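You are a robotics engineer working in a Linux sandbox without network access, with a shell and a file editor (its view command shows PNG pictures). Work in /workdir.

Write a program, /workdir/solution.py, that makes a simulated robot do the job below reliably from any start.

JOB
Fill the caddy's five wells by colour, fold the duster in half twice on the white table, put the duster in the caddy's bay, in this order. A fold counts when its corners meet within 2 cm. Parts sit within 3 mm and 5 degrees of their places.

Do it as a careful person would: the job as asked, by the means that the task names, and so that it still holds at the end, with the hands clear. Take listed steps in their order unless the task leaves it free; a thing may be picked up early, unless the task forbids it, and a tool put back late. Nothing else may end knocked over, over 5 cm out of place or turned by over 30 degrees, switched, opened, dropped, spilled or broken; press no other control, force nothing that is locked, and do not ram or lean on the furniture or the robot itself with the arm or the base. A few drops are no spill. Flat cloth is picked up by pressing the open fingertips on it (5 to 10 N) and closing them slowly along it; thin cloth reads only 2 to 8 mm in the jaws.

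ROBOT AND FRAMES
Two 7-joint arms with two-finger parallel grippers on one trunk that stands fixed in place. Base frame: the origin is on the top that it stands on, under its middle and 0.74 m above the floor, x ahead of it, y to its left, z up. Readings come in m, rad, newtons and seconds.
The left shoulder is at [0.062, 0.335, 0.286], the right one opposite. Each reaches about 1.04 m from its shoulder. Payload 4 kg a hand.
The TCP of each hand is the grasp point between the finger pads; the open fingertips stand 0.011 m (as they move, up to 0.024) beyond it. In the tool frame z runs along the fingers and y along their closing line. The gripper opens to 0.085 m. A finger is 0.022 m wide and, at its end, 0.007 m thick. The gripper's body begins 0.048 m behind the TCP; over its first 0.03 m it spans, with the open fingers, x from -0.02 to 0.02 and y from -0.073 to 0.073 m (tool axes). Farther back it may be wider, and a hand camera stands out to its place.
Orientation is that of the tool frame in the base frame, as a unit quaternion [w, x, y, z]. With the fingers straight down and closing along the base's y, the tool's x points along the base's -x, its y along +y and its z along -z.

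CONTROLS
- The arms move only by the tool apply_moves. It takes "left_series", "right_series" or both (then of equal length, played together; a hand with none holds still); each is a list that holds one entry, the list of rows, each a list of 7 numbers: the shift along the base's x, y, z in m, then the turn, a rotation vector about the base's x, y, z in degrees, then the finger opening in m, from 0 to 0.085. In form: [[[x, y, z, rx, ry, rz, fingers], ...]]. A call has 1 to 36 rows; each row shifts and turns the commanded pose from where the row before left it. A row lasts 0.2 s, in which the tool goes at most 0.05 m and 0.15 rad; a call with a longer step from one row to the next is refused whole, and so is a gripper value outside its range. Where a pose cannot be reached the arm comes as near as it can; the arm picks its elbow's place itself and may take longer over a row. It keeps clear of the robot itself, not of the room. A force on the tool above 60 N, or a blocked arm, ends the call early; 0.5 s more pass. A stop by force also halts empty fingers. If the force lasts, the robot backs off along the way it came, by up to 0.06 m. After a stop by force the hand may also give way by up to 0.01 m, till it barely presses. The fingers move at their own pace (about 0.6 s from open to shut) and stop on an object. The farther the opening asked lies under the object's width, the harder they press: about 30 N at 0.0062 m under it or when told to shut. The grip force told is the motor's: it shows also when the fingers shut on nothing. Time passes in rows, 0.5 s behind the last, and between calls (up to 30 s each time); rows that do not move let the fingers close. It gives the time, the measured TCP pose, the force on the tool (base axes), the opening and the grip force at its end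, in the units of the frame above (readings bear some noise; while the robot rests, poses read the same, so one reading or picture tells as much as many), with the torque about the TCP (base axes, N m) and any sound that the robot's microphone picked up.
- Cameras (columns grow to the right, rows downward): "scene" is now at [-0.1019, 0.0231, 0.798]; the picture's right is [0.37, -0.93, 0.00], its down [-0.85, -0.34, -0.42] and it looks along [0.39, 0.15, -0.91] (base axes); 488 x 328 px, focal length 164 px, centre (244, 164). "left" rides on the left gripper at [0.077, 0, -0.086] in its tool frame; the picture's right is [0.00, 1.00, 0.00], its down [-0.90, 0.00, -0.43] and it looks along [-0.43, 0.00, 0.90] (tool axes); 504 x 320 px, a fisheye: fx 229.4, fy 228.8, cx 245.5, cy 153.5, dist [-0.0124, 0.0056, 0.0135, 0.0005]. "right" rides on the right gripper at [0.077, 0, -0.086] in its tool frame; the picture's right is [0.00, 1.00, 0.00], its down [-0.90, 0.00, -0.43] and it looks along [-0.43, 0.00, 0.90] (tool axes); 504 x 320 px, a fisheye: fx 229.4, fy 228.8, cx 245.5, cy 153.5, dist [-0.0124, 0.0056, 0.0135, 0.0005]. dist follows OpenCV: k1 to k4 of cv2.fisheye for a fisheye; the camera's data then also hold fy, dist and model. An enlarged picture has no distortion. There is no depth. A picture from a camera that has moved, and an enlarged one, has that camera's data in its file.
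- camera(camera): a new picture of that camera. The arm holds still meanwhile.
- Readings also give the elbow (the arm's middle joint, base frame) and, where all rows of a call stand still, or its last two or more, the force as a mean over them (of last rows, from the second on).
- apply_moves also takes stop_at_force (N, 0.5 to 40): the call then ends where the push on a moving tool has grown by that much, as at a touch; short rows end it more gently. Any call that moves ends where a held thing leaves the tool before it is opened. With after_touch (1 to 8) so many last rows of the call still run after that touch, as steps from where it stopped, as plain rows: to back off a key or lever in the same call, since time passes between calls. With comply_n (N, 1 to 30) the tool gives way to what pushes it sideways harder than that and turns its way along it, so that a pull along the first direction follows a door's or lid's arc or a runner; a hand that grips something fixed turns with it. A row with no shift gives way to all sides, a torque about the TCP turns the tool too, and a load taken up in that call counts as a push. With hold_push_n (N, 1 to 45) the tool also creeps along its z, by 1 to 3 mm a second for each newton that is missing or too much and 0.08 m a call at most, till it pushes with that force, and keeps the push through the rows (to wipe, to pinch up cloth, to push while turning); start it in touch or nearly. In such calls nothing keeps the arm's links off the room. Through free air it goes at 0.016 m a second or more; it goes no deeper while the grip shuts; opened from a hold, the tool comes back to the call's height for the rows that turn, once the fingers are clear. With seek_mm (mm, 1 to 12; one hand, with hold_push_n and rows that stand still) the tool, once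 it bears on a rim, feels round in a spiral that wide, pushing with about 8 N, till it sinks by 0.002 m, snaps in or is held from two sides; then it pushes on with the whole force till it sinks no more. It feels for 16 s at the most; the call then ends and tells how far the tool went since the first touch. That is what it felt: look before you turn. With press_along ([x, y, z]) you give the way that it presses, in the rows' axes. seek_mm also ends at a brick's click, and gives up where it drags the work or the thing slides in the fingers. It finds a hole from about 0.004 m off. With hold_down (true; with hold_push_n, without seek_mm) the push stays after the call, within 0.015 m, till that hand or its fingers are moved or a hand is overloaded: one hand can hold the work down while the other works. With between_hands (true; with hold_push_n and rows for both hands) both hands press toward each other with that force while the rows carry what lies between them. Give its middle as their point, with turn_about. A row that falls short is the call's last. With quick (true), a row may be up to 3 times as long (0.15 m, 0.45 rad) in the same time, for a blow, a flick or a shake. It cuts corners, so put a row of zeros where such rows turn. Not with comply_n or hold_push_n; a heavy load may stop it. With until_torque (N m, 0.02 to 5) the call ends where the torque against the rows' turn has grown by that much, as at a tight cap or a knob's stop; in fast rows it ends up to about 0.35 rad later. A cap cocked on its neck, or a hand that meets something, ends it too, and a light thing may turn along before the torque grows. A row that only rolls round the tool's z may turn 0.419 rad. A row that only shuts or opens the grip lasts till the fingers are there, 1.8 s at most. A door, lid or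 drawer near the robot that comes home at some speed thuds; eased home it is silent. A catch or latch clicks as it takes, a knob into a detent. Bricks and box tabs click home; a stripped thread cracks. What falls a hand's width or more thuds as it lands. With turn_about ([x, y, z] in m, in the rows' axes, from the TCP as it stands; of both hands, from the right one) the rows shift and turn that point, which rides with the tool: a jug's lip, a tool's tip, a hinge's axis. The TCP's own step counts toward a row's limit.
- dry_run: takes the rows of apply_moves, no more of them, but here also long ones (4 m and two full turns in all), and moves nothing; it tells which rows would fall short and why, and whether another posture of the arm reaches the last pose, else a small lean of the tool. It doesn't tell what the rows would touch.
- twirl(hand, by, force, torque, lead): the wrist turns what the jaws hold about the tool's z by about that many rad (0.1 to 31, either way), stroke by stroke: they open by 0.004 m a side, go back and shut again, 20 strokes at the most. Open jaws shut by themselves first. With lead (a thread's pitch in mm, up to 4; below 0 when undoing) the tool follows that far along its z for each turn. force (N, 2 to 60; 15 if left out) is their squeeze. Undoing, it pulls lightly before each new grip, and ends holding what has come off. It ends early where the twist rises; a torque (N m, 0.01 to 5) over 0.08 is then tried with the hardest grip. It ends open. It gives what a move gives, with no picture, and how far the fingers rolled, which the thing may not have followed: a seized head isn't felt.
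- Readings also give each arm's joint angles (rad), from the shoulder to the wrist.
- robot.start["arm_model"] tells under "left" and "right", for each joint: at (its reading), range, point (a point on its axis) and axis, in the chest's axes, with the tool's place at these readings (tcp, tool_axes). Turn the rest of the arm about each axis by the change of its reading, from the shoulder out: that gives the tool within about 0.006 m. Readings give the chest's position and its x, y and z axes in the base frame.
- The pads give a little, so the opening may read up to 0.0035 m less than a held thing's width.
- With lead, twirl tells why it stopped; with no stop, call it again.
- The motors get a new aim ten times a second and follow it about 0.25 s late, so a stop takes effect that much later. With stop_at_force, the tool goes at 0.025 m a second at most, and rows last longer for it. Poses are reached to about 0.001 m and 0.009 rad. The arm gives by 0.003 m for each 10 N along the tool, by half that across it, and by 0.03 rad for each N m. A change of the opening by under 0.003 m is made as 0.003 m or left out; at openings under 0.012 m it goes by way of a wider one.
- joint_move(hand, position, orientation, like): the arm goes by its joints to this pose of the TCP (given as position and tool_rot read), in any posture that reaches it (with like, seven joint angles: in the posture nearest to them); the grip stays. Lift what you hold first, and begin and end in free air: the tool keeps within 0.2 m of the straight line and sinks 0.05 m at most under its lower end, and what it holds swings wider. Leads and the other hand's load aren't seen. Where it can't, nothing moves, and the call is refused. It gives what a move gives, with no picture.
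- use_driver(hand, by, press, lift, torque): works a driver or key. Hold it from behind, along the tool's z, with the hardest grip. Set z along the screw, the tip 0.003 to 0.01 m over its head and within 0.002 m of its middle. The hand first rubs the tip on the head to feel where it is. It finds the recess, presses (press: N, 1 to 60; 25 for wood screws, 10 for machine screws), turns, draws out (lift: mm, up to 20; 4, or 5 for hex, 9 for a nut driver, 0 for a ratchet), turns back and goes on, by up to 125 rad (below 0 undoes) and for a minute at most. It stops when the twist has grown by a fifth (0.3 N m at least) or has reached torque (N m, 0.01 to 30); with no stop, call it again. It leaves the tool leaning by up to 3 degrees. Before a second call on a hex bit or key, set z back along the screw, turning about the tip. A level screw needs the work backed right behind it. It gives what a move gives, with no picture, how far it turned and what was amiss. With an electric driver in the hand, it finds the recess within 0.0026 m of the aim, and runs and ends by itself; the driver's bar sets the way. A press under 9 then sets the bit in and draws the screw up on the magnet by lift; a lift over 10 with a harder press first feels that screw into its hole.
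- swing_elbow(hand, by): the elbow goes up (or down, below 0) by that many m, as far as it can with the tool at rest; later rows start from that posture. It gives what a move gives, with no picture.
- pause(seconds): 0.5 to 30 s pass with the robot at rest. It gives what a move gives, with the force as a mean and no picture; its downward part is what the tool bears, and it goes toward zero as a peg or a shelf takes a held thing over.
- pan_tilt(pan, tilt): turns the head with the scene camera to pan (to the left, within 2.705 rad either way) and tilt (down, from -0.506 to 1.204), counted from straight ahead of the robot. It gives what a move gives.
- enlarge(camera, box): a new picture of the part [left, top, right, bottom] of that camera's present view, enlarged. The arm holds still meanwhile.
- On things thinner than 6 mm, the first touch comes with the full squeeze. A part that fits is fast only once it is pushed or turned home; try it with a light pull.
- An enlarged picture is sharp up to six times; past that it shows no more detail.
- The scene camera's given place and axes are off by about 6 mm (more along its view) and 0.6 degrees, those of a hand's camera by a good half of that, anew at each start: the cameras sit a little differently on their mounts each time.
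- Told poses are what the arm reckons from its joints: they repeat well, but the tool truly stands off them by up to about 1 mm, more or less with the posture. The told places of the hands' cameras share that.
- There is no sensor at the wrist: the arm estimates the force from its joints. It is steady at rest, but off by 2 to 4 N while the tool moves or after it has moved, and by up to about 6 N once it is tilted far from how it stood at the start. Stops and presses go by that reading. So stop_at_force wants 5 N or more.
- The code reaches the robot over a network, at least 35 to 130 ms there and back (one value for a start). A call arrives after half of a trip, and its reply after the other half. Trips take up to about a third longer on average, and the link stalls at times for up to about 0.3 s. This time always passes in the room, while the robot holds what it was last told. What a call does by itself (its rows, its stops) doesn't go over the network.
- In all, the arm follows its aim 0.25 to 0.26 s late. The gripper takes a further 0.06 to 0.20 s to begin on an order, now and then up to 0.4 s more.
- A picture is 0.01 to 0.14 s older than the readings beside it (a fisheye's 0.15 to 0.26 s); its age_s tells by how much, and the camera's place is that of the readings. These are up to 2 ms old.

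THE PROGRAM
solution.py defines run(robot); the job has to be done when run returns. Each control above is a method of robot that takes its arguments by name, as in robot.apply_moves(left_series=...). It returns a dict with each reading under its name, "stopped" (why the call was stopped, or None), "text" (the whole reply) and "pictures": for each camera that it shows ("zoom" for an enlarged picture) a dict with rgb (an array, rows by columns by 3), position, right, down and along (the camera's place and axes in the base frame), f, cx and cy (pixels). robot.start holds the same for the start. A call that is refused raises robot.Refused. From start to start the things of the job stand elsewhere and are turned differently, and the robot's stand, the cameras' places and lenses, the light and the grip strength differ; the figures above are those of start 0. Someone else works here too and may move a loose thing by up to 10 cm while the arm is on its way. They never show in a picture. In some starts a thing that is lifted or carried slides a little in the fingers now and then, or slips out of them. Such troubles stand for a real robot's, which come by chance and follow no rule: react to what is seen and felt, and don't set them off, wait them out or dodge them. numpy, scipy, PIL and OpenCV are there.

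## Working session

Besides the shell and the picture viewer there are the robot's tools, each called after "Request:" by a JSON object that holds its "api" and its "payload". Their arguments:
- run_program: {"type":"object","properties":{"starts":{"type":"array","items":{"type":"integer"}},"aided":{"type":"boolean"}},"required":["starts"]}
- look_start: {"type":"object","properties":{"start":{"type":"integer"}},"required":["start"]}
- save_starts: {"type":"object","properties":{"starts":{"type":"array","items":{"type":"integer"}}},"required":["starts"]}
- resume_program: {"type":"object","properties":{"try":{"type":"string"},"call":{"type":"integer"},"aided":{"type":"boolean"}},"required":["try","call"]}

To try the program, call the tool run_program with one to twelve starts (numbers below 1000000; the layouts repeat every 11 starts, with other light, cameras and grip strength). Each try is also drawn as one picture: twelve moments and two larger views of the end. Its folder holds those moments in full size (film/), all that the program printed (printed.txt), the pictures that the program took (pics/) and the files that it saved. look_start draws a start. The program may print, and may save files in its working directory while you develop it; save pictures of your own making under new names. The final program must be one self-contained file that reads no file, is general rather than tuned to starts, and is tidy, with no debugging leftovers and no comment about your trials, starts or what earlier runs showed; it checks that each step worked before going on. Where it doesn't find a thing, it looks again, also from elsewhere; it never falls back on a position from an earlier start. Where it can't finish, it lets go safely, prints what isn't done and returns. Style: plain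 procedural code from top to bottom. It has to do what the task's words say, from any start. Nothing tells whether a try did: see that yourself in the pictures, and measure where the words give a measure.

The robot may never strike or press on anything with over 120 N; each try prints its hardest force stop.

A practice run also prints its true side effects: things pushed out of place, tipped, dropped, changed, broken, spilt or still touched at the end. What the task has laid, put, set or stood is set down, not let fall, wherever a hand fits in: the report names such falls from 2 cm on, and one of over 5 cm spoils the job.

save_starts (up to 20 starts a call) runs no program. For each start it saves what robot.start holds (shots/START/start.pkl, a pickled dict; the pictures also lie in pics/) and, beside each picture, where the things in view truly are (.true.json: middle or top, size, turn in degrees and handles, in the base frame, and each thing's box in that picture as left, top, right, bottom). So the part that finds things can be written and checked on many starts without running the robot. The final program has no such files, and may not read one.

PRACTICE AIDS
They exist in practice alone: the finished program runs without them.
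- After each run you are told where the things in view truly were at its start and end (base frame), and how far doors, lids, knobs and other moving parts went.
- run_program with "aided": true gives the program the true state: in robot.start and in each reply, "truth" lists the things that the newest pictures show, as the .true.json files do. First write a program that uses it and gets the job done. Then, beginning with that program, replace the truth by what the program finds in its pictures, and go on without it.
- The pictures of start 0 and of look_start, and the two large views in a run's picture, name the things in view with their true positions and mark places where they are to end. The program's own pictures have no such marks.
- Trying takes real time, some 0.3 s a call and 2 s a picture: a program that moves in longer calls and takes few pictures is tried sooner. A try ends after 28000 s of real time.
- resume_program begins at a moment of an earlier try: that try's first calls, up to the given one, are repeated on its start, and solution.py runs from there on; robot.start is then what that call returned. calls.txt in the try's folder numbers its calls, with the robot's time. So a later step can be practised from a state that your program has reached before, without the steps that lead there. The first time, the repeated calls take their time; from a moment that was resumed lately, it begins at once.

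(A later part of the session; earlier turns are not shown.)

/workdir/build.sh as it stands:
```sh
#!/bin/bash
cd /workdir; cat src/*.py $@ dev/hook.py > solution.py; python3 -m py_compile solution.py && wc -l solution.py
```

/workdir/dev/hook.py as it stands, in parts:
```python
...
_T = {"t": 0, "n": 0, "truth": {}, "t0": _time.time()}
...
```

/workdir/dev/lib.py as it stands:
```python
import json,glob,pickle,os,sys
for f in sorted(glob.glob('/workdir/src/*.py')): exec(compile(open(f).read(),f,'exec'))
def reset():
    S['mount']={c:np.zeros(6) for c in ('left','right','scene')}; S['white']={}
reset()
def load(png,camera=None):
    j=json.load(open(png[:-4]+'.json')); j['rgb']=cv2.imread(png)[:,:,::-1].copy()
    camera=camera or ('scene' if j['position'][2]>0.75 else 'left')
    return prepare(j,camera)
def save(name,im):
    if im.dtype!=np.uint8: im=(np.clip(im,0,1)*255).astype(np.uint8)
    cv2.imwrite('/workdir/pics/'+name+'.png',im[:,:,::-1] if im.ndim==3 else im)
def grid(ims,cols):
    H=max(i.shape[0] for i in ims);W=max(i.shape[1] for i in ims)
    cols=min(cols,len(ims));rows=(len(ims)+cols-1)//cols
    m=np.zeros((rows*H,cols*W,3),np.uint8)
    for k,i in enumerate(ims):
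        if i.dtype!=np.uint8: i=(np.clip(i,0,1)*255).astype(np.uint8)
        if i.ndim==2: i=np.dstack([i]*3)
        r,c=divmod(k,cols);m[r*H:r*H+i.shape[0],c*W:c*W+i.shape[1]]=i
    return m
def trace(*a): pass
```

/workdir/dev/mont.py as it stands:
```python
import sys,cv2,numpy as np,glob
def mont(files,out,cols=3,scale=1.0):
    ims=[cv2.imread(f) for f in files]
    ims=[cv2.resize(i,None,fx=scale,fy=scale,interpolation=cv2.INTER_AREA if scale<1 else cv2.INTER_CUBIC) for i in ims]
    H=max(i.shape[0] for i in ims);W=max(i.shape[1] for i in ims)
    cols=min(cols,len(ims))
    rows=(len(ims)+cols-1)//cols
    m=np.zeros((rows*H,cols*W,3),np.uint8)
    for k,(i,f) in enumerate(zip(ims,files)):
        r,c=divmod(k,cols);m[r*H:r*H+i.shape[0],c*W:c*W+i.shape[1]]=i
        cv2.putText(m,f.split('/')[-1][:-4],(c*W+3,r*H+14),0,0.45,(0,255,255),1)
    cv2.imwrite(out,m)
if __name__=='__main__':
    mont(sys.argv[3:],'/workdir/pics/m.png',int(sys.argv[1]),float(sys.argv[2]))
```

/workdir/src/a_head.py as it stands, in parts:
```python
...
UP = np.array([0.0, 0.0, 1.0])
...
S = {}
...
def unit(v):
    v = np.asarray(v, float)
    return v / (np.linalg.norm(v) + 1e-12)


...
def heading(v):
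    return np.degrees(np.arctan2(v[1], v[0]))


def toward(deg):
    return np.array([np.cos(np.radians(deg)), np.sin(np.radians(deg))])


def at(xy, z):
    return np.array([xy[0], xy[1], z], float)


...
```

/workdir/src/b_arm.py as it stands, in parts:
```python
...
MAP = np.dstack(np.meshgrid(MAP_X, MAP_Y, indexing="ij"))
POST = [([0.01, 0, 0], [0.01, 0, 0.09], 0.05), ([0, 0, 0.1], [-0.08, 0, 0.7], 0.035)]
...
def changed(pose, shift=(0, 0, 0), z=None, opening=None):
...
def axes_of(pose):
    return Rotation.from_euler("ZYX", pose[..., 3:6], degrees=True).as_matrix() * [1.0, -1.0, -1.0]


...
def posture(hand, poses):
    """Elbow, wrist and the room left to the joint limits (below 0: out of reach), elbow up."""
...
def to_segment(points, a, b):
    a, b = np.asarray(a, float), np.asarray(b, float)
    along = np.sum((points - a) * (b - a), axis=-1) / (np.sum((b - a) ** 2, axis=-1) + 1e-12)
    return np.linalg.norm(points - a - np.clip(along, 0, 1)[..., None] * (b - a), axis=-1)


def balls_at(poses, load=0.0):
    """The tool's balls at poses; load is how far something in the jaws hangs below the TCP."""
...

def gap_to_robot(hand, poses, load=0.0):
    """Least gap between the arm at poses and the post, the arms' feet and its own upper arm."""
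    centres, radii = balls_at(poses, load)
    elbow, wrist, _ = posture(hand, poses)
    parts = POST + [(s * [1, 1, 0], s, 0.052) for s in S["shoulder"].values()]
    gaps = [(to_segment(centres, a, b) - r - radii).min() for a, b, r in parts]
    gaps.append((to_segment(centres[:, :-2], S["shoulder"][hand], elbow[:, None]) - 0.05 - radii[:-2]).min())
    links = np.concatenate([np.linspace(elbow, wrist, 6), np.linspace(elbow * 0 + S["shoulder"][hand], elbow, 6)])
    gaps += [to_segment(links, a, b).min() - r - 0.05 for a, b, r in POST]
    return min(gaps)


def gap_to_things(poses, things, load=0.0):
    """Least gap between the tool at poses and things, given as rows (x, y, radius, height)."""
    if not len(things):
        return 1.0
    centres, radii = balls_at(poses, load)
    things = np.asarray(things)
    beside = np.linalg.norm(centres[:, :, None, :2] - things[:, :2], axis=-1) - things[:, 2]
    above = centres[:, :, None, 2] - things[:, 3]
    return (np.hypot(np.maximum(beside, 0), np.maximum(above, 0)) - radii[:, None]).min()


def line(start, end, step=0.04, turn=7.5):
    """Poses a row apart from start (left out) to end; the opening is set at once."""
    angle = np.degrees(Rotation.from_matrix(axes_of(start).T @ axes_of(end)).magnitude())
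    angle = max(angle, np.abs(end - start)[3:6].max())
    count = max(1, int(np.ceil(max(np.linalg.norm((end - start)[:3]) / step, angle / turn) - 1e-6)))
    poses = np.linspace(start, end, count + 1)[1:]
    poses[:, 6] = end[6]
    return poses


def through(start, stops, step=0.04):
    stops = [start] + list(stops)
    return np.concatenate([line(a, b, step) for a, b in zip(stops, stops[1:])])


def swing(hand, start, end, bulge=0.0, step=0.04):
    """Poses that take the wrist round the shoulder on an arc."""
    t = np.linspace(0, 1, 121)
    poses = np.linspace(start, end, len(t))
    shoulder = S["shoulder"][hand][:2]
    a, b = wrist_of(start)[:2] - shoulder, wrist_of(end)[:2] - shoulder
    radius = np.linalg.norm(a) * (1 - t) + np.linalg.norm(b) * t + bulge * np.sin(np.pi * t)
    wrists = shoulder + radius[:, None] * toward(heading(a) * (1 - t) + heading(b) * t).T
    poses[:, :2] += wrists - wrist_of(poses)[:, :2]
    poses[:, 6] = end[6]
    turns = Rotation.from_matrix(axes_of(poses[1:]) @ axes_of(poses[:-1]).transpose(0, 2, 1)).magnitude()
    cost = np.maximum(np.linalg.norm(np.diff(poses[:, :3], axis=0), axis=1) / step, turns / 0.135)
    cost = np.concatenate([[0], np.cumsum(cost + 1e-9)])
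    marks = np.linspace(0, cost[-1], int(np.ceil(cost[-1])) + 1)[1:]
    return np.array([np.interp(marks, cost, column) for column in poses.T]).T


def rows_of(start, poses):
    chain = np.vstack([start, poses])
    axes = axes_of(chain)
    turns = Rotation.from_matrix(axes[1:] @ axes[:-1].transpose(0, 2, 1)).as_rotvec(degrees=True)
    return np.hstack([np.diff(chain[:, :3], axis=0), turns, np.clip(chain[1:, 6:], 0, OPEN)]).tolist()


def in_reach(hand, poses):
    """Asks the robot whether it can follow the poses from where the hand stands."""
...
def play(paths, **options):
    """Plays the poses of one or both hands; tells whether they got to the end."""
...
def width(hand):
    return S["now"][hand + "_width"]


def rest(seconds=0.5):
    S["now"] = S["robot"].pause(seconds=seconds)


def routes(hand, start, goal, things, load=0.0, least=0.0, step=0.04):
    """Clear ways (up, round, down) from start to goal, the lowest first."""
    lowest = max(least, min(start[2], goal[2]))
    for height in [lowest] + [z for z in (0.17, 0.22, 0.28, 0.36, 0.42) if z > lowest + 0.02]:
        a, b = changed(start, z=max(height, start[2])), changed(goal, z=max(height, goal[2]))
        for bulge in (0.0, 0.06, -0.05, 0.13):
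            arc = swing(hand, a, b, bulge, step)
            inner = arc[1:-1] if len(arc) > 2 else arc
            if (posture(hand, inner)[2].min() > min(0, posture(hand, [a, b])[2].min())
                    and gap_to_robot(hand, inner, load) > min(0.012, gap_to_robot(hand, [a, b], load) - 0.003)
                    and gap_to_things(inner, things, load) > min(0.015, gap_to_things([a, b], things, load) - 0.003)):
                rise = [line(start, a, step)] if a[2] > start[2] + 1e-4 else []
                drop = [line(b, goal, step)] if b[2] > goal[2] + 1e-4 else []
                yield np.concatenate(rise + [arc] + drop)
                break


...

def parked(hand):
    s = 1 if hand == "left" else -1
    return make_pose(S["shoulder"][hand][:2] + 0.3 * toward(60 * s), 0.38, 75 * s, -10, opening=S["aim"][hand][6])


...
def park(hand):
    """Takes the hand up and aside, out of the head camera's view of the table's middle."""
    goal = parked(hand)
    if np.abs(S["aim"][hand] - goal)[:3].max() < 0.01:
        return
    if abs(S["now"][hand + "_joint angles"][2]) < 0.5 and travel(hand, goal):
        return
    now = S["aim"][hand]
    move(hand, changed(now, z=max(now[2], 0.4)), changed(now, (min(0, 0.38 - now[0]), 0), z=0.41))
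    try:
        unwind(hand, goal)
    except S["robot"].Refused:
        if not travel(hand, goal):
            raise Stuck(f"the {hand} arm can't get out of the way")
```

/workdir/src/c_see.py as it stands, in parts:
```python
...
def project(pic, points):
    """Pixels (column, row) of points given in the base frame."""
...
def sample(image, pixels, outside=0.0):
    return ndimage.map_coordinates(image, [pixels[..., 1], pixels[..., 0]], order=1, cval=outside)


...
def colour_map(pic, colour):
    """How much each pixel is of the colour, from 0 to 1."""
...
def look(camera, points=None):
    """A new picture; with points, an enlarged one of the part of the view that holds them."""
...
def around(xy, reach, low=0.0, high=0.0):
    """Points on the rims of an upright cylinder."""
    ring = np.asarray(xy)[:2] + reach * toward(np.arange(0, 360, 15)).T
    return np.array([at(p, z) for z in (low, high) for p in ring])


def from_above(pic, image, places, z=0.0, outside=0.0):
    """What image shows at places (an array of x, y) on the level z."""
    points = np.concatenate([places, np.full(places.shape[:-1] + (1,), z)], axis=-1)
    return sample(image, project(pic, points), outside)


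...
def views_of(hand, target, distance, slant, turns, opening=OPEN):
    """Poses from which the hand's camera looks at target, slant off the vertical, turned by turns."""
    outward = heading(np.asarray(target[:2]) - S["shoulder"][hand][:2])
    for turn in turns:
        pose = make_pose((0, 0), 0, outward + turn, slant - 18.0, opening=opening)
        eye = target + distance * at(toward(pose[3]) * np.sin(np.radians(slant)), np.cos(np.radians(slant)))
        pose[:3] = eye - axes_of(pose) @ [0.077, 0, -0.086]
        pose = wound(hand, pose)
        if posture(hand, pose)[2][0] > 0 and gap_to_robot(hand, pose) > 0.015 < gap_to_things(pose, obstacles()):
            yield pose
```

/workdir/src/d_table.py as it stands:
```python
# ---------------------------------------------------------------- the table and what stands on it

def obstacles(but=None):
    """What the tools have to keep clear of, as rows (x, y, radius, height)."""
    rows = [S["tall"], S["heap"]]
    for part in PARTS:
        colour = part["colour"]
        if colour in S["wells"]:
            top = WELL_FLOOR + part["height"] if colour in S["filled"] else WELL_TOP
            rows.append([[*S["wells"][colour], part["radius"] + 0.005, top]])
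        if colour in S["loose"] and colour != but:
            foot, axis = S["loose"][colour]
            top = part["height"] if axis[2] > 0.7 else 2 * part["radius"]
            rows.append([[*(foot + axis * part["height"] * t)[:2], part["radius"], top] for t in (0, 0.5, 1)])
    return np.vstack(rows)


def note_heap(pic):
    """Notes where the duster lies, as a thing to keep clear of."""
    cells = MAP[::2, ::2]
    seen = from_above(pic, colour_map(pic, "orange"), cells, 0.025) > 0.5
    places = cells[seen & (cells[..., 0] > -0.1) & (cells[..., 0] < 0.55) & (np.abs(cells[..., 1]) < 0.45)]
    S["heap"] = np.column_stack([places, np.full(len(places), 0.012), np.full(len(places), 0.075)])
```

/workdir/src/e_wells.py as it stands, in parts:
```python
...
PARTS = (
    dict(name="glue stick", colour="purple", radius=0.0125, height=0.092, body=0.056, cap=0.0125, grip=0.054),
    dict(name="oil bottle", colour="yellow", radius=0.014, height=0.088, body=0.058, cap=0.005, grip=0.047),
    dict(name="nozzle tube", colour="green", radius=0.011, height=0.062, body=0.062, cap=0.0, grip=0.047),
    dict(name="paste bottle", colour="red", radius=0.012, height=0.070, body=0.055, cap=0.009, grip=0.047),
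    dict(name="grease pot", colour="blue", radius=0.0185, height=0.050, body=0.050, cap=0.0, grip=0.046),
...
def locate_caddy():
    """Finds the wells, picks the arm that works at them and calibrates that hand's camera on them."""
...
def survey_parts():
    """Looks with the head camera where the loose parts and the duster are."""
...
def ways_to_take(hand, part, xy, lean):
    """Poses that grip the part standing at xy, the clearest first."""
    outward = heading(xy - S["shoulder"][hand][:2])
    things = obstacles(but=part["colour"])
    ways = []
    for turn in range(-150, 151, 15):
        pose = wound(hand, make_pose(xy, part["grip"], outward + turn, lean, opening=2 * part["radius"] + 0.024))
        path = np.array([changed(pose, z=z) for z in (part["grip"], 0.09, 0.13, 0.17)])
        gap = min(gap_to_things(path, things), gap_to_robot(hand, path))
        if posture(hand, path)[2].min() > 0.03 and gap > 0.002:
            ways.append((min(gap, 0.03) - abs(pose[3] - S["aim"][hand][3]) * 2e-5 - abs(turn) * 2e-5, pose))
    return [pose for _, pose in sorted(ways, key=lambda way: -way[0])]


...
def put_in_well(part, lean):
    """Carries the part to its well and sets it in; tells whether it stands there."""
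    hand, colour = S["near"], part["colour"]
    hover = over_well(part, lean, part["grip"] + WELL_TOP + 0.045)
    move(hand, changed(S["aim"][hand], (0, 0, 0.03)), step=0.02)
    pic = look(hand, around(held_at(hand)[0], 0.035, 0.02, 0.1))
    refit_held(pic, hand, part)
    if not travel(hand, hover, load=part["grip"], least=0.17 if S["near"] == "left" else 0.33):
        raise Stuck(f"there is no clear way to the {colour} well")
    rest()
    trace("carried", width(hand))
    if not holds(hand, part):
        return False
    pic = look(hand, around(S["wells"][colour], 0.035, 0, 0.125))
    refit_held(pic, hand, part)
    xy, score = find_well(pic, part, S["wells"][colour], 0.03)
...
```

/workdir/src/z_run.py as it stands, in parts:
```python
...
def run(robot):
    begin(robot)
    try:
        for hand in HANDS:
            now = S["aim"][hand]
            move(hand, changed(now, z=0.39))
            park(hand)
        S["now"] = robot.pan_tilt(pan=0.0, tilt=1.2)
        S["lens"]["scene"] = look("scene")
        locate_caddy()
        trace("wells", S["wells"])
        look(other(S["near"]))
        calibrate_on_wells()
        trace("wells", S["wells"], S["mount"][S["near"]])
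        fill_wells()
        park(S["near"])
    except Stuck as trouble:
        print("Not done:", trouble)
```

View /workdir/pics/m.png

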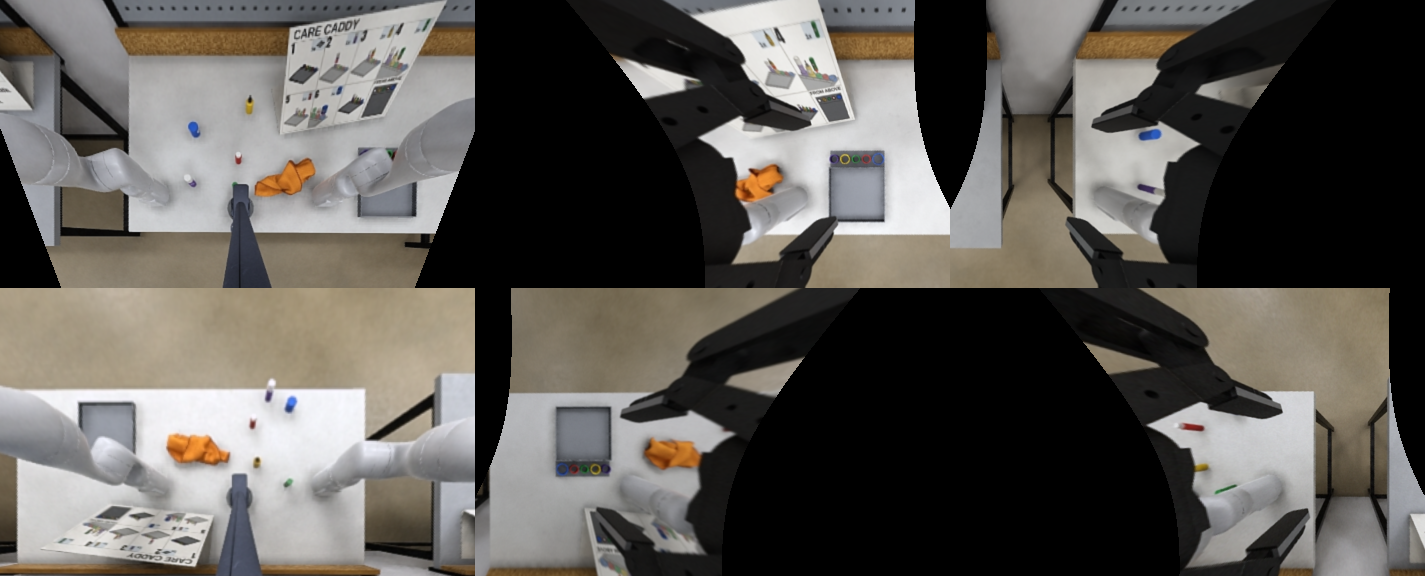

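```bash
cd /workdir; python3 - <<'EOF'
s=open('src/b_arm.py').read()
a=s.index('def gap_to_robot'); b=s.index('def line(')
s=s[:a]+'''def gap_to_robot(hand, poses, load=0.0):
    """For each pose, the arm's gap to the post, the arms' feet and its own upper arm."""
    centres, radii = balls_at(poses, load)
    elbow, wrist, _ = posture(hand, poses)
    shoulder = S["shoulder"][hand]
    parts = POST + [(s * [1, 1, 0], s, 0.052) for s in S["shoulder"].values()]
    gaps = [(to_segment(centres, a, b) - r - radii).min(1) for a, b, r in parts]
    gaps.append((to_segment(centres, shoulder, elbow[:, None]) - 0.05 - radii).min(1))
    links = np.concatenate([np.linspace(elbow, wrist, 6), np.linspace(elbow, shoulder, 6)])
    gaps += [to_segment(links, a, b).min(0) - r - 0.05 for a, b, r in POST]
    return np.min(gaps, axis=0)


def beside_things(poses, things, load):
    """The tool's balls, the things (x, y, radius, height) near them and the level gaps between them."""
    centres, radii = balls_at(poses, load)
    flat = centres[..., :2].reshape(-1, 2)
    things = np.vstack([things, [9, 9, 0, 0]])
    near = np.all((things[:, :2] > flat.min(0) - 0.12) & (things[:, :2] < flat.max(0) + 0.12), axis=1)
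    things = things[near | (things[:, 0] == 9)]
    beside = np.hypot(centres[:, :, None, 0] - things[:, 0], centres[:, :, None, 1] - things[:, 1]) - things[:, 2]
    return centres, radii, things, np.maximum(beside, 0)


def gap_to_things(poses, things, load=0.0):
    """Least gap between the tool at poses and things."""
    centres, radii, things, beside = beside_things(poses, things, load)
    return (np.hypot(beside, np.maximum(centres[:, :, None, 2] - things[:, 3], 0)) - radii[:, None]).min()


def lowest_clear(poses, things, load, margins):
    """For each pose, the lowest z at which the tool passes over the things with the margin."""
    centres, radii, things, beside = beside_things(poses, things, load)
    over = (radii[None, :, None] + margins[:, None, None]) ** 2 - beside ** 2
    needed = np.where(over > 0, things[:, 3] + np.sqrt(np.maximum(over, 0)), -1).max(2)
    return (needed - centres[..., 2]).max(1) + poses[:, 2]


def fits(hand, poses, things, room=0.02, gap=0.01):
    """Whether the arm reaches all the poses without touching anything."""
    return (posture(hand, poses)[2].min() > room and gap_to_robot(hand, poses).min() > gap
            and gap_to_things(poses, things) > gap)


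'''+s[b:]
a=s.index('def swing('); b=s.index('def rows_of(')
s=s[:a]+'''def paced(poses, step, turn=0.135):
    """The way through poses (the first one left out), cut into rows of equal effort."""
    axes = axes_of(poses)
    turns = Rotation.from_matrix(axes[1:] @ axes[:-1].transpose(0, 2, 1)).magnitude()
    effort = np.maximum(np.linalg.norm(np.diff(poses[:, :3], axis=0), axis=1) / step, turns / turn)
    effort = np.concatenate([[0], np.cumsum(effort + 1e-9)])
    marks = np.linspace(0, effort[-1], int(np.ceil(effort[-1])) + 1)[1:]
    rows = np.array([np.interp(marks, effort, column) for column in poses.T]).T
    rows[:, 6] = poses[-1, 6]
    return rows


'''+s[b:]
a=s.index('def routes('); b=s.index('def parked(')
s=s[:a]+'''def route(hand, start, goal, shape, things, load, least):
    """A clear way round the shoulder, as low as may be, or None; shape bends it and twists the tool."""
    shoulder = S["shoulder"][hand][:2]
    a, b = start[:2] - shoulder, goal[:2] - shoulder
    t = np.linspace(0, 1, 31)
    bump = np.sin(np.pi * t)
    radius = np.linalg.norm(a) * (1 - t) + np.linalg.norm(b) * t + bump * (shape[0] * (1 - t) + shape[1] * t)
    poses = np.linspace(start, goal, len(t))
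    poses[:, :2] = shoulder + radius[:, None] * toward(heading(a) * (1 - t) + heading(b) * t).T
    poses[:, 3] += bump * shape[2]
    poses[:, 6] = max(start[6], goal[6], width(hand))
    ease = np.minimum(1, 5 * bump)
    z = np.maximum(lowest_clear(poses, things, load, 0.003 + 0.019 * ease), least)
    z[[0, -1]] = np.maximum(z[[0, -1]], [start[2], goal[2]])
    run = np.concatenate([[0], np.cumsum(np.linalg.norm(np.diff(poses[:, :2], axis=0), axis=1))])
    for _ in range(12):
        poses[:, 2] = (ndimage.maximum_filter1d(z, 3) - np.abs(run[:, None] - run) * (1.0 if load else 0.4)).max(1)
        if poses[:, 2].max() > 0.5:
            return None
        tight = (posture(hand, poses)[2] < 0.03 * ease - 0.03) | (gap_to_robot(hand, poses, load) < 0.022 * ease - 0.01)
        if not tight[1:-1].any():
            return np.vstack([start, poses, goal])
        z = np.where(tight, poses[:, 2] + 0.025, z)
    return None


def travel(hand, goal, load=0.0, least=0.1, step=0.042, things=None):
    """Takes the hand to goal by a clear way; a load is kept low over open table. Tells if it got there."""
    start = S["aim"][hand]
    things = obstacles() if things is None else things
    far = np.linalg.norm(goal[:2] - start[:2]) > 0.1
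    bends = (0.0, -0.14, -0.07, 0.07, 0.14) if load and far else (0.0,)
    ways = []
    for shapes in (itertools.product(bends, bends, (0, -50, 50) if load and far else (0,)),
                   ((b, b, twist) for b in (0.0, -0.08, 0.08, 0.16) for twist in (0, -45, 45))):
        for shape in shapes:
            poses = route(hand, start, goal, shape, things, load, least)
            if poses is not None:
                poses = paced(poses, step, 0.1 if load else 0.135)
                ways.append((len(poses) + (drop_risk(poses, load) if load else 0), poses))
        if ways and (load or min(way[1][:, 2].max() for way in ways) < max(start[2], goal[2]) + 0.08):
            break
    for _, poses in sorted(ways, key=lambda way: way[0])[:5]:
        if in_reach(hand, poses):
            return play({hand: poses})
    return False


'''+s[b:]
s=s.replace('''    if abs(S["now"][hand + "_joint angles"][2]) < 0.5 and travel(hand, goal):''','''    if abs(S["now"][hand + "_joint angles"][2]) < 0.5 and travel(hand, goal, least=0.14):''')
open('src/b_arm.py','w').write(s)
s=open('src/c_see.py').read()
s=s.replace("if posture(hand, pose)[2][0] > 0 and gap_to_robot(hand, pose) > 0.015 < gap_to_things(pose, obstacles()):","if fits(hand, pose, obstacles(), gap=0.02):")
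open('src/c_see.py','w').write(s)
s=open('src/d_table.py').read()
s+='''def survey_table():
    """Finds the table's far edge, a wall behind it if there is one, and the standing leaflet."""
    places = np.dstack(np.meshgrid(np.arange(-0.3, 0.85, 0.0025), np.arange(-0.85, 0.85, 0.0025), indexing="ij"))
    pic = look("scene", [[x, y, 0] for x in (-0.2, 0.8) for y in (-0.75, 0.75)])
    x, y = places[..., 0], places[..., 1]
    saturation, value = (from_above(pic, pic["hsv"][..., k], places) for k in (1, 2))
    middle = (np.abs(y) < 0.25) & (x > 0.1) & (x < 0.35)
    value = value / np.median(value[middle & (saturation < 0.15)])
    duster = from_above(pic, colour_map(pic, "orange"), places) > 0.3
    top = ((saturation < 0.15) & (value > 0.7))[:, np.abs(y[0]) < 0.25].mean(1) + (duster & (x < 0.4))[:, np.abs(y[0]) < 0.25].mean(1)
    S["edge"] = x[np.argmax((top < 0.4) & (x[:, 0] > 0.3)), 0]

    ground = ndimage.grey_closing(value, 9)
    marks = ground - value > 0.13 * ground
    beyond = (x > S["edge"] + 0.1) & (np.abs(y) < 0.3) & (value > 0)
    S["wall"] = bool(marks[beyond].mean() > 0.03)
    rows = [[S["edge"] + 0.01, along, 0.015, 1.0] for along in np.arange(-0.9, 0.9, 0.02)] if S["wall"] else []

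    printed = marks & (ground > 0.8) & (ndimage.minimum_filter(saturation, 9) < 0.13) & ~ndimage.binary_dilation(duster, iterations=6)
    dense = ndimage.uniform_filter(printed.astype(float), 25) > 0.06
    labels, count = ndimage.label(ndimage.binary_opening(dense, np.ones((31, 31))))
    sizes = ndimage.sum(printed, labels, np.arange(1, count + 1))
    if count and sizes.max() > 400:
        face = cv2.convexHull(places[printed & (labels == 1 + np.argmax(sizes))].astype(np.float32))[:, 0]
        front = np.array([np.sign(0.2 - face[:, 0].mean()), 0])
        normal = max((toward(heading(front) + a) for a in range(-20, 21)),
                     key=lambda n: np.ptp(face[face @ n > (face @ n).max() - 0.02] @ [-n[1], n[0]]))
        cells = MAP[::2, ::2].reshape(-1, 2)
        inside = np.array([cv2.pointPolygonTest(face, tuple(cell), True) > -0.02 for cell in cells.tolist()])
        behind = (face @ normal).max() - cells @ normal
        rows += [[*cell, 0.012, np.clip(0.09 + 2.8 * d, 0.02, 0.28)]
                 for cell, d in zip(cells[inside], behind[inside]) if d < 0.26]
    S["tall"] = np.reshape(rows, (-1, 4))
    note_heap(pic)
    trace("table", S["edge"], S["wall"], marks[beyond].mean(), sizes)
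    return value, printed, dense


def drop_risk(poses, load):
    """What a slip on this way would cost: falls from high up, near an edge or onto other things."""
    xy = poses[:, :2]
    things = obstacles()
    things = things[things[:, 3] < 0.5]
    beside = (np.linalg.norm(xy[:, None] - things[:, :2], axis=2) - things[:, 2]).min(1)
    brink = 0 if S["wall"] else np.clip((xy[:, 0] - S["edge"] + 0.14) / 0.1, 0, 2) ** 2
    fall = poses[:, 2] - load
    return np.sum(fall * 25 + np.clip(1 - beside / 0.06, 0, 1) * 3 + brink * (2 + fall * 60))


'''
open('src/d_table.py','w').write(s)
s=open('src/e_wells.py').read()
s=s.replace("gap_to_robot(hand, path))","gap_to_robot(hand, path).min())").replace(''', least=0.17 if S["near"] == "left" else 0.33)''',''', least=part["grip"] + 0.03, step=0.025)''')
open('src/e_wells.py','w').write(s)
s=open('src/z_run.py').read()
s=s.replace('        locate_caddy()\n','        survey_table()\n        locate_caddy()\n')
open('src/z_run.py','w').write(s)
EOF
cat > dev/e2.py <<'EOF'
def fill_wells():
    hand=S['near']
    pickle=__import__('pickle')
    pickle.dump({k:S[k] for k in ('mount','white','near','tall','edge','wells')},open('state.pkl','wb'))
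    survey_parts()
    for part in PARTS:
        t=_T['truth'].get(part['name'])
        if t: S['loose'][part['colour']]=at(t['centre'],0),UP
    for part in PARTS:
        if part['colour'] not in S['loose']: continue
        foot=S['loose'][part['colour']][0]
        for lean,z in ((12,part['height']+0.045),(30,0.08)):
            for p in ways_to_take(hand,part,foot[:2],lean)[:3]:
                p=changed(p,toward(p[3])*(0.05 if lean==30 else 0),z=z+0.03*(lean==30))
                if travel(hand,p):
                    rest(); look(hand,around(foot,0.035,0,part['height'])); trace('pic',part['name'],foot); break
EOF
./build.sh dev/e2.py
```

```text
997 solution.py
```

Request:
{"api": "run_program", "payload": {"starts": [2,8,9], "aided": true}}

```text
start 2: the program ran to its end; ended at 79 s after 67 calls; force stops 0; side effects: none; picture: runs/008_start2/film.png
truly, at the start (base frame, m): glue stick middle [0.101, 0.189, 0.046], turned -61.0 degrees; oil bottle middle [0.393, -0.032, 0.044], turned 77.0 degrees; nozzle tube middle [0.083, 0.021, 0.031], turned 101.0 degrees; paste bottle middle [0.193, 0.009, 0.035], turned 27.0 degrees; grease pot middle [0.304, 0.18, 0.025], turned 8.0 degrees; duster middle [0.121, -0.193, 0.019], its own corners [[0.087, -0.216, 0.001], [0.179, -0.256, 0.001], [0.076, -0.241, 0.001], [0.1, -0.056, 0.001]], 21% lying open; white table top [0.26, -0.25, 0.0], turned 90.0 degrees; caddy's bay top [0.078, -0.575, 0.004], turned 90.0 degrees; leaflet middle [0.429, -0.343, 0.133], turned -80.0 degrees
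truly, at the end (base frame, m): glue stick middle [0.101, 0.189, 0.046], turned -61.0 degrees; oil bottle middle [0.393, -0.032, 0.044], turned 77.0 degrees; paste bottle middle [0.193, 0.009, 0.035], turned 27.0 degrees; grease pot middle [0.293, 0.124, 0.025], turned 10.0 degrees; duster middle [0.121, -0.193, 0.019], its own corners [[0.087, -0.216, 0.001], [0.179, -0.256, 0.001], [0.076, -0.241, 0.001], [0.1, -0.056, 0.001]], 21% lying open; white table top [0.26, -0.25, 0.0], turned 90.0 degrees; caddy's bay top [0.078, -0.575, 0.004], turned 90.0 degrees; care caddy middle [0.11, -0.575, 0.011], turned -90.0 degrees

start 8: the program ran to its end; ended at 63 s after 59 calls; force stops 0; side effects: none; picture: runs/008_start8/film.png
truly, at the start (base frame, m): glue stick middle [0.052, 0.071, 0.046], turned -71.0 degrees; oil bottle middle [0.038, -0.105, 0.044], turned -138.0 degrees; nozzle tube middle [0.018, 0.173, 0.031], turned 85.0 degrees; paste bottle middle [0.144, 0.093, 0.035], turned 139.0 degrees; grease pot middle [0.166, 0.221, 0.025], turned -125.0 degrees; duster middle [0.181, -0.198, 0.018], its own corners [[0.146, -0.193, 0.001], [0.191, -0.289, 0.001], [0.112, -0.189, 0.016], [0.256, -0.068, 0.001]], 21% lying open; white table top [0.26, -0.25, 0.0], turned 90.0 degrees; caddy's bay top [0.078, -0.575, 0.004], turned 90.0 degrees; leaflet middle [0.414, -0.446, 0.133], turned -83.0 degrees; care caddy middle [0.11, -0.575, 0.011], turned -90.0 degrees
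truly, at the end (base frame, m): glue stick middle [0.052, 0.071, 0.046], turned -71.0 degrees; oil bottle middle [0.038, -0.105, 0.044], turned -138.0 degrees; nozzle tube middle [0.018, 0.173, 0.031], turned 85.0 degrees; paste bottle middle [0.144, 0.093, 0.035], turned 139.0 degrees; grease pot middle [0.166, 0.221, 0.025], turned -125.0 degrees; duster middle [0.181, -0.198, 0.018], its own corners [[0.146, -0.193, 0.001], [0.191, -0.289, 0.001], [0.112, -0.189, 0.016], [0.256, -0.068, 0.001]], 21% lying open; white table top [0.26, -0.25, 0.0], turned 90.0 degrees; caddy's bay top [0.078, -0.575, 0.004], turned 90.0 degrees; care caddy middle [0.11, -0.575, 0.011], turned -90.0 degrees

start 9: the program ran to its end; ended at 70 s after 66 calls; force stops 0; side effects: none; picture: runs/008_start9/film.png
truly, at the start (base frame, m): glue stick middle [0.407, 0.006, 0.046], turned 58.0 degrees; oil bottle middle [0.279, 0.029, 0.044], turned 135.0 degrees; nozzle tube middle [0.089, 0.097, 0.031], turned -44.0 degrees; paste bottle middle [0.116, -0.143, 0.035], turned -83.0 degrees; grease pot middle [0.224, -0.139, 0.025], turned -49.0 degrees; duster middle [0.305, 0.26, 0.019], its own corners [[0.35, 0.271, 0.001], [0.277, 0.361, 0.001], [0.365, 0.286, 0.018], [0.252, 0.136, 0.001]], 22% lying open; white table top [0.14, 0.3, 0.0], turned -90.0 degrees; caddy's bay top [0.323, 0.625, 0.004], turned -90.0 degrees; care caddy middle [0.29, 0.625, 0.011], turned 90.0 degrees
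truly, at the end (base frame, m): glue stick middle [0.407, 0.006, 0.046], turned 58.0 degrees; oil bottle middle [0.279, 0.029, 0.044], turned 135.0 degrees; nozzle tube middle [0.089, 0.097, 0.031], turned -44.0 degrees; paste bottle middle [0.116, -0.143, 0.035], turned -83.0 degrees; grease pot middle [0.224, -0.139, 0.025], turned -49.0 degrees; duster middle [0.305, 0.26, 0.019], its own corners [[0.35, 0.271, 0.001], [0.277, 0.361, 0.001], [0.365, 0.286, 0.018], [0.252, 0.136, 0.001]], 22% lying open; white table top [0.14, 0.3, 0.0], turned -90.0 degrees; caddy's bay top [0.323, 0.625, 0.004], turned -90.0 degrees; care caddy middle [0.29, 0.625, 0.011], turned 90.0 degrees; leaflet middle [-0.057, 0.617, 0.133], turned 103.0 degrees
```

```bash
cd /workdir; grep -v "survey\|pic" runs/008_start*/log.txt | cut -c1-220; python3 dev/mont.py 5 0.6 $(ls runs/008_start2/pics/*.png | tail -10) $(ls runs/008_start9/pics/*.png | tail -10)
```

```text
runs/008_start2/log.txt:[9 20s] table 0.6275 True 0.1802 [ 383.  568. 1871.]
runs/008_start2/log.txt:[11 20s] wells {'purple': array([ 0.2156, -0.4921]), 'yellow': array([ 0.2154, -0.5361]), 'green': array([ 0.2161, -0.5749]), 'red': array([ 0.2167, -0.6143]), 'blue': array([ 0.2158, -0.6601])}
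runs/008_start2/log.txt:[24 35s] wells {'purple': array([ 0.2146, -0.4875]), 'yellow': array([ 0.2147, -0.5304]), 'green': array([ 0.2148, -0.5721]), 'red': array([ 0.2148, -0.6119]), 'blue': array([ 0.2149, -0.6577])} [
runs/008_start2/log.txt:[66 73s] NOTE ['right hand out of reach, approached as far as the arm can: row 2 (row 2: joint 6 at its end (1 is at the shoulder); short by 0.037 m and 0.0 rad)']
runs/008_start2/log.txt:[67 79s] END wall 98.0581 cpu 2.3538
runs/008_start8/log.txt:[9 14s] table 0.6125 True 0.1236 [ 446.  556. 1747.]
runs/008_start8/log.txt:[11 14s] wells {'purple': array([ 0.2198, -0.4879]), 'yellow': array([ 0.2194, -0.5318]), 'green': array([ 0.2196, -0.5713]), 'red': array([ 0.2201, -0.6108]), 'blue': array([ 0.2199, -0.6574])}
runs/008_start8/log.txt:[24 30s] wells {'purple': array([ 0.2143, -0.4874]), 'yellow': array([ 0.2146, -0.5304]), 'green': array([ 0.215 , -0.5723]), 'red': array([ 0.215 , -0.6123]), 'blue': array([ 0.2155, -0.6584])} [
runs/008_start8/log.txt:[59 63s] END wall 75.7523 cpu 2.093
runs/008_start9/log.txt:[9 14s] table 0.4975 False 0.0 [1180.]
runs/008_start9/log.txt:[10 14s] wells {'purple': array([0.1829, 0.5387]), 'yellow': array([0.1842, 0.5818]), 'green': array([0.1827, 0.622 ]), 'red': array([0.1824, 0.6621]), 'blue': array([0.1821, 0.707 ])}
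runs/008_start9/log.txt:[23 29s] wells {'purple': array([0.1858, 0.5365]), 'yellow': array([0.1857, 0.5793]), 'green': array([0.1856, 0.6209]), 'red': array([0.1857, 0.6607]), 'blue': array([0.1855, 0.7064])} [ 0.0022  0
runs/008_start9/log.txt:[66 70s] END wall 85.6689 cpu 2.051
```

View /workdir/pics/m.png

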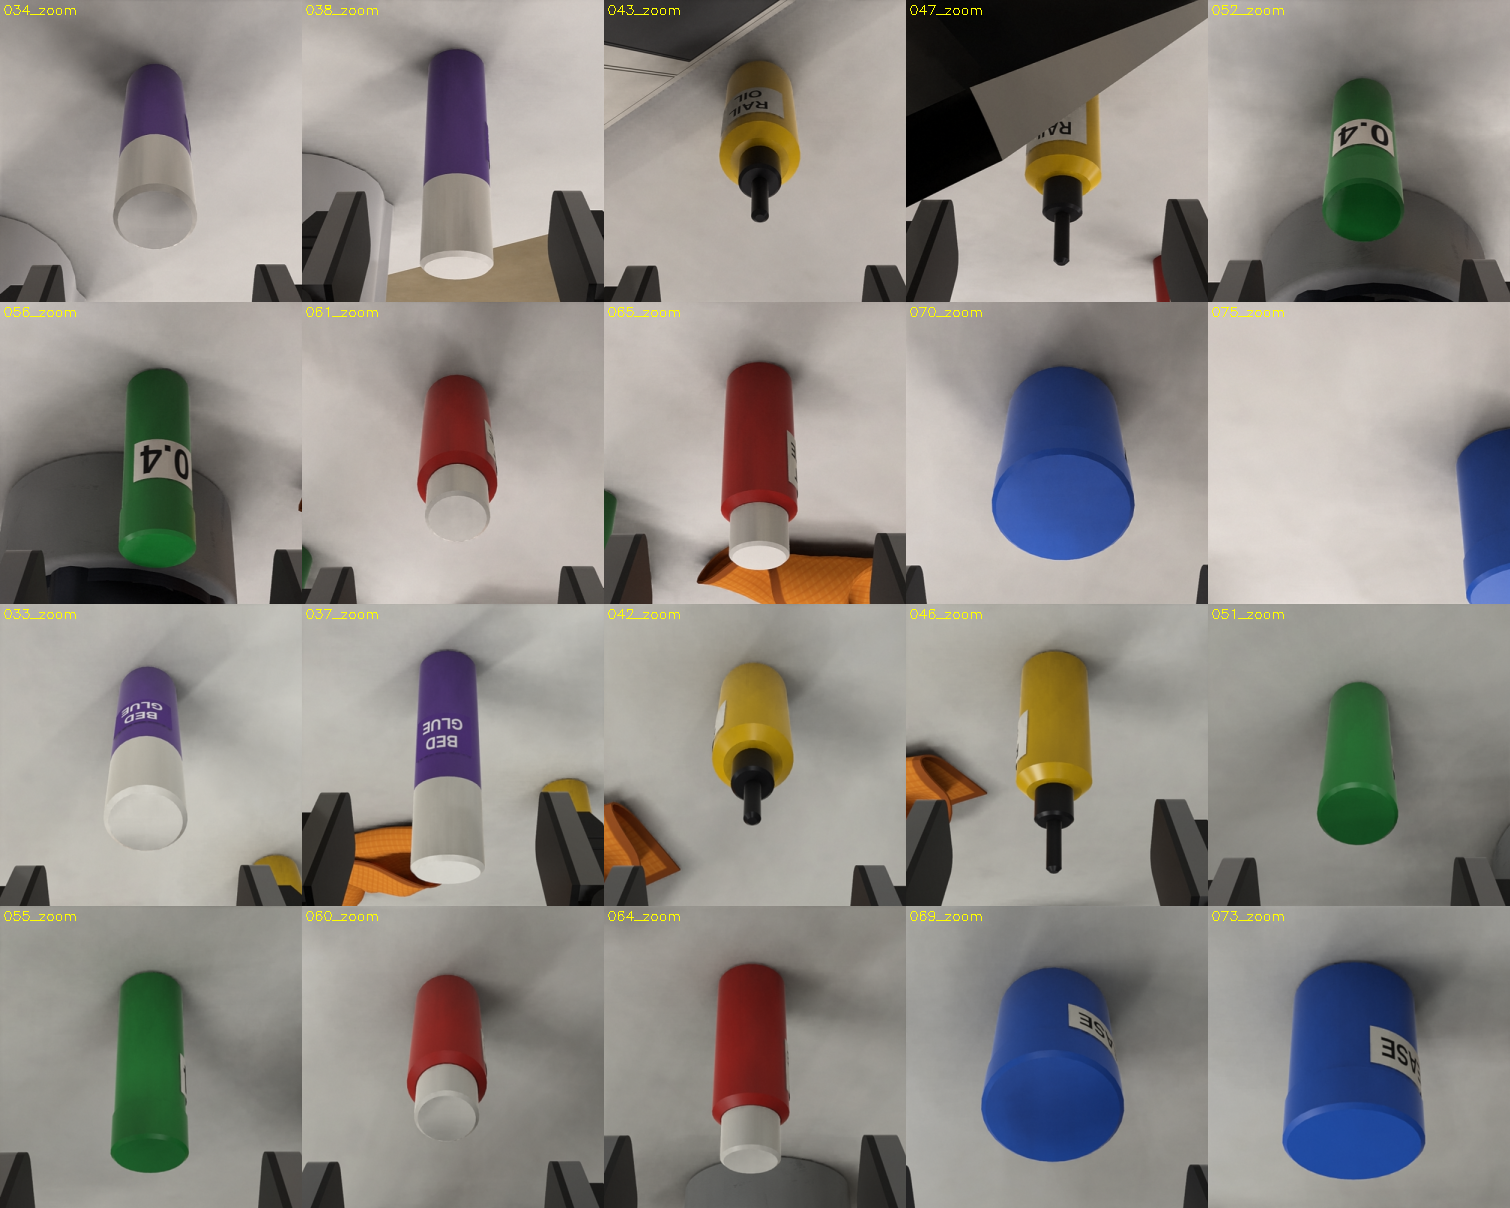

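```bash
cd /workdir; cat > dev/t1.py <<'EOF'
exec(open('/workdir/dev/lib.py').read())
import re
data={}
for st in (2,8,9):
    d=f'/workdir/runs/008_start{st}'
    state=pickle.load(open(d+'/state.pkl','rb')); S['mount']=state['mount']; S['white']=state['white']
    logs=[l for l in open(d+'/log.txt') if ' pic ' in l]
    fs=sorted(glob.glob(d+'/pics/*zoom.png'))[-len(logs):]
    for l,f in zip(logs,fs):
        if st==2 and ('047' in f or '075' in f): continue
        name=re.search(r'pic (.*) \[',l).group(1); foot=np.array([float(x) for x in l.split('[')[2].strip(']\n').split()])
        data.setdefault(name,[]).append((load(f,state['near']),foot))
ims=[]
for name,L in data.items():
    pic,foot=L[-1]
    v=unit((foot-pic['pose'][0])*[1,1,0]); a=np.cross(v,UP)
    U,Z=np.meshgrid(np.arange(-0.022,0.022,0.0002),np.arange(0.1,-0.01,-0.0002))
    r=[p for p in PARTS if p['name']==name][0]['radius']
    P=foot+U[...,None]*a+Z[...,None]*UP
    px=project(pic,P).astype(np.float32)
    im=cv2.remap(pic['rgb'],px[...,0],px[...,1],1)
    for k in range(0,550,50): im[k,:12]=0
    ims.append(im)
    c=colour_map(pic,[p for p in PARTS if p['name']==name][0]['colour'])
    w=sample(c,px)
    print(name,[(round(z*1000),round(float(np.ptp(np.nonzero(row>0.5)[0])*0.2+0.2),1)) for z,row in zip(Z[::25,0],w[::25]) if (row>0.5).any()])
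save('m',grid(ims,5))
pickle.dump(data,open('/workdir/dev/bottles.pkl','wb'))
EOF
python3 dev/t1.py
```

```text
glue stick [(55, 24.0), (50, 24.0), (45, 24.2), (40, 24.2), (35, 24.2), (30, 24.2), (25, 24.0), (20, 24.0), (15, 24.0), (10, 24.0), (5, 23.6), (0, 23.6), (-5, 23.2)]
oil bottle [(55, 25.2), (50, 27.8), (45, 26.8), (40, 24.0), (35, 23.8), (30, 23.8), (25, 23.8), (20, 23.8), (15, 26.4), (10, 26.4), (5, 26.2), (0, 26.2), (-5, 26.0)]
nozzle tube [(65, 10.6), (60, 21.6), (55, 21.2), (50, 21.2), (45, 20.4), (40, 20.0), (35, 19.4), (30, 19.4), (25, 19.2), (20, 20.2), (15, 20.0), (10, 19.8), (5, 19.8), (0, 19.6), (-5, 18.8)]
paste bottle [(55, 21.2), (50, 24.0), (45, 23.8), (40, 23.4), (35, 23.4), (30, 23.4), (25, 23.4), (20, 23.8), (15, 23.8), (10, 23.8), (5, 24.0), (0, 24.0), (-5, 22.8)]
grease pot [(55, 24.8), (50, 35.0), (45, 37.6), (40, 37.2), (35, 37.0), (30, 35.6), (25, 32.6), (20, 22.8), (15, 35.8), (10, 35.8), (5, 35.8), (0, 35.8), (-5, 35.6)]
```

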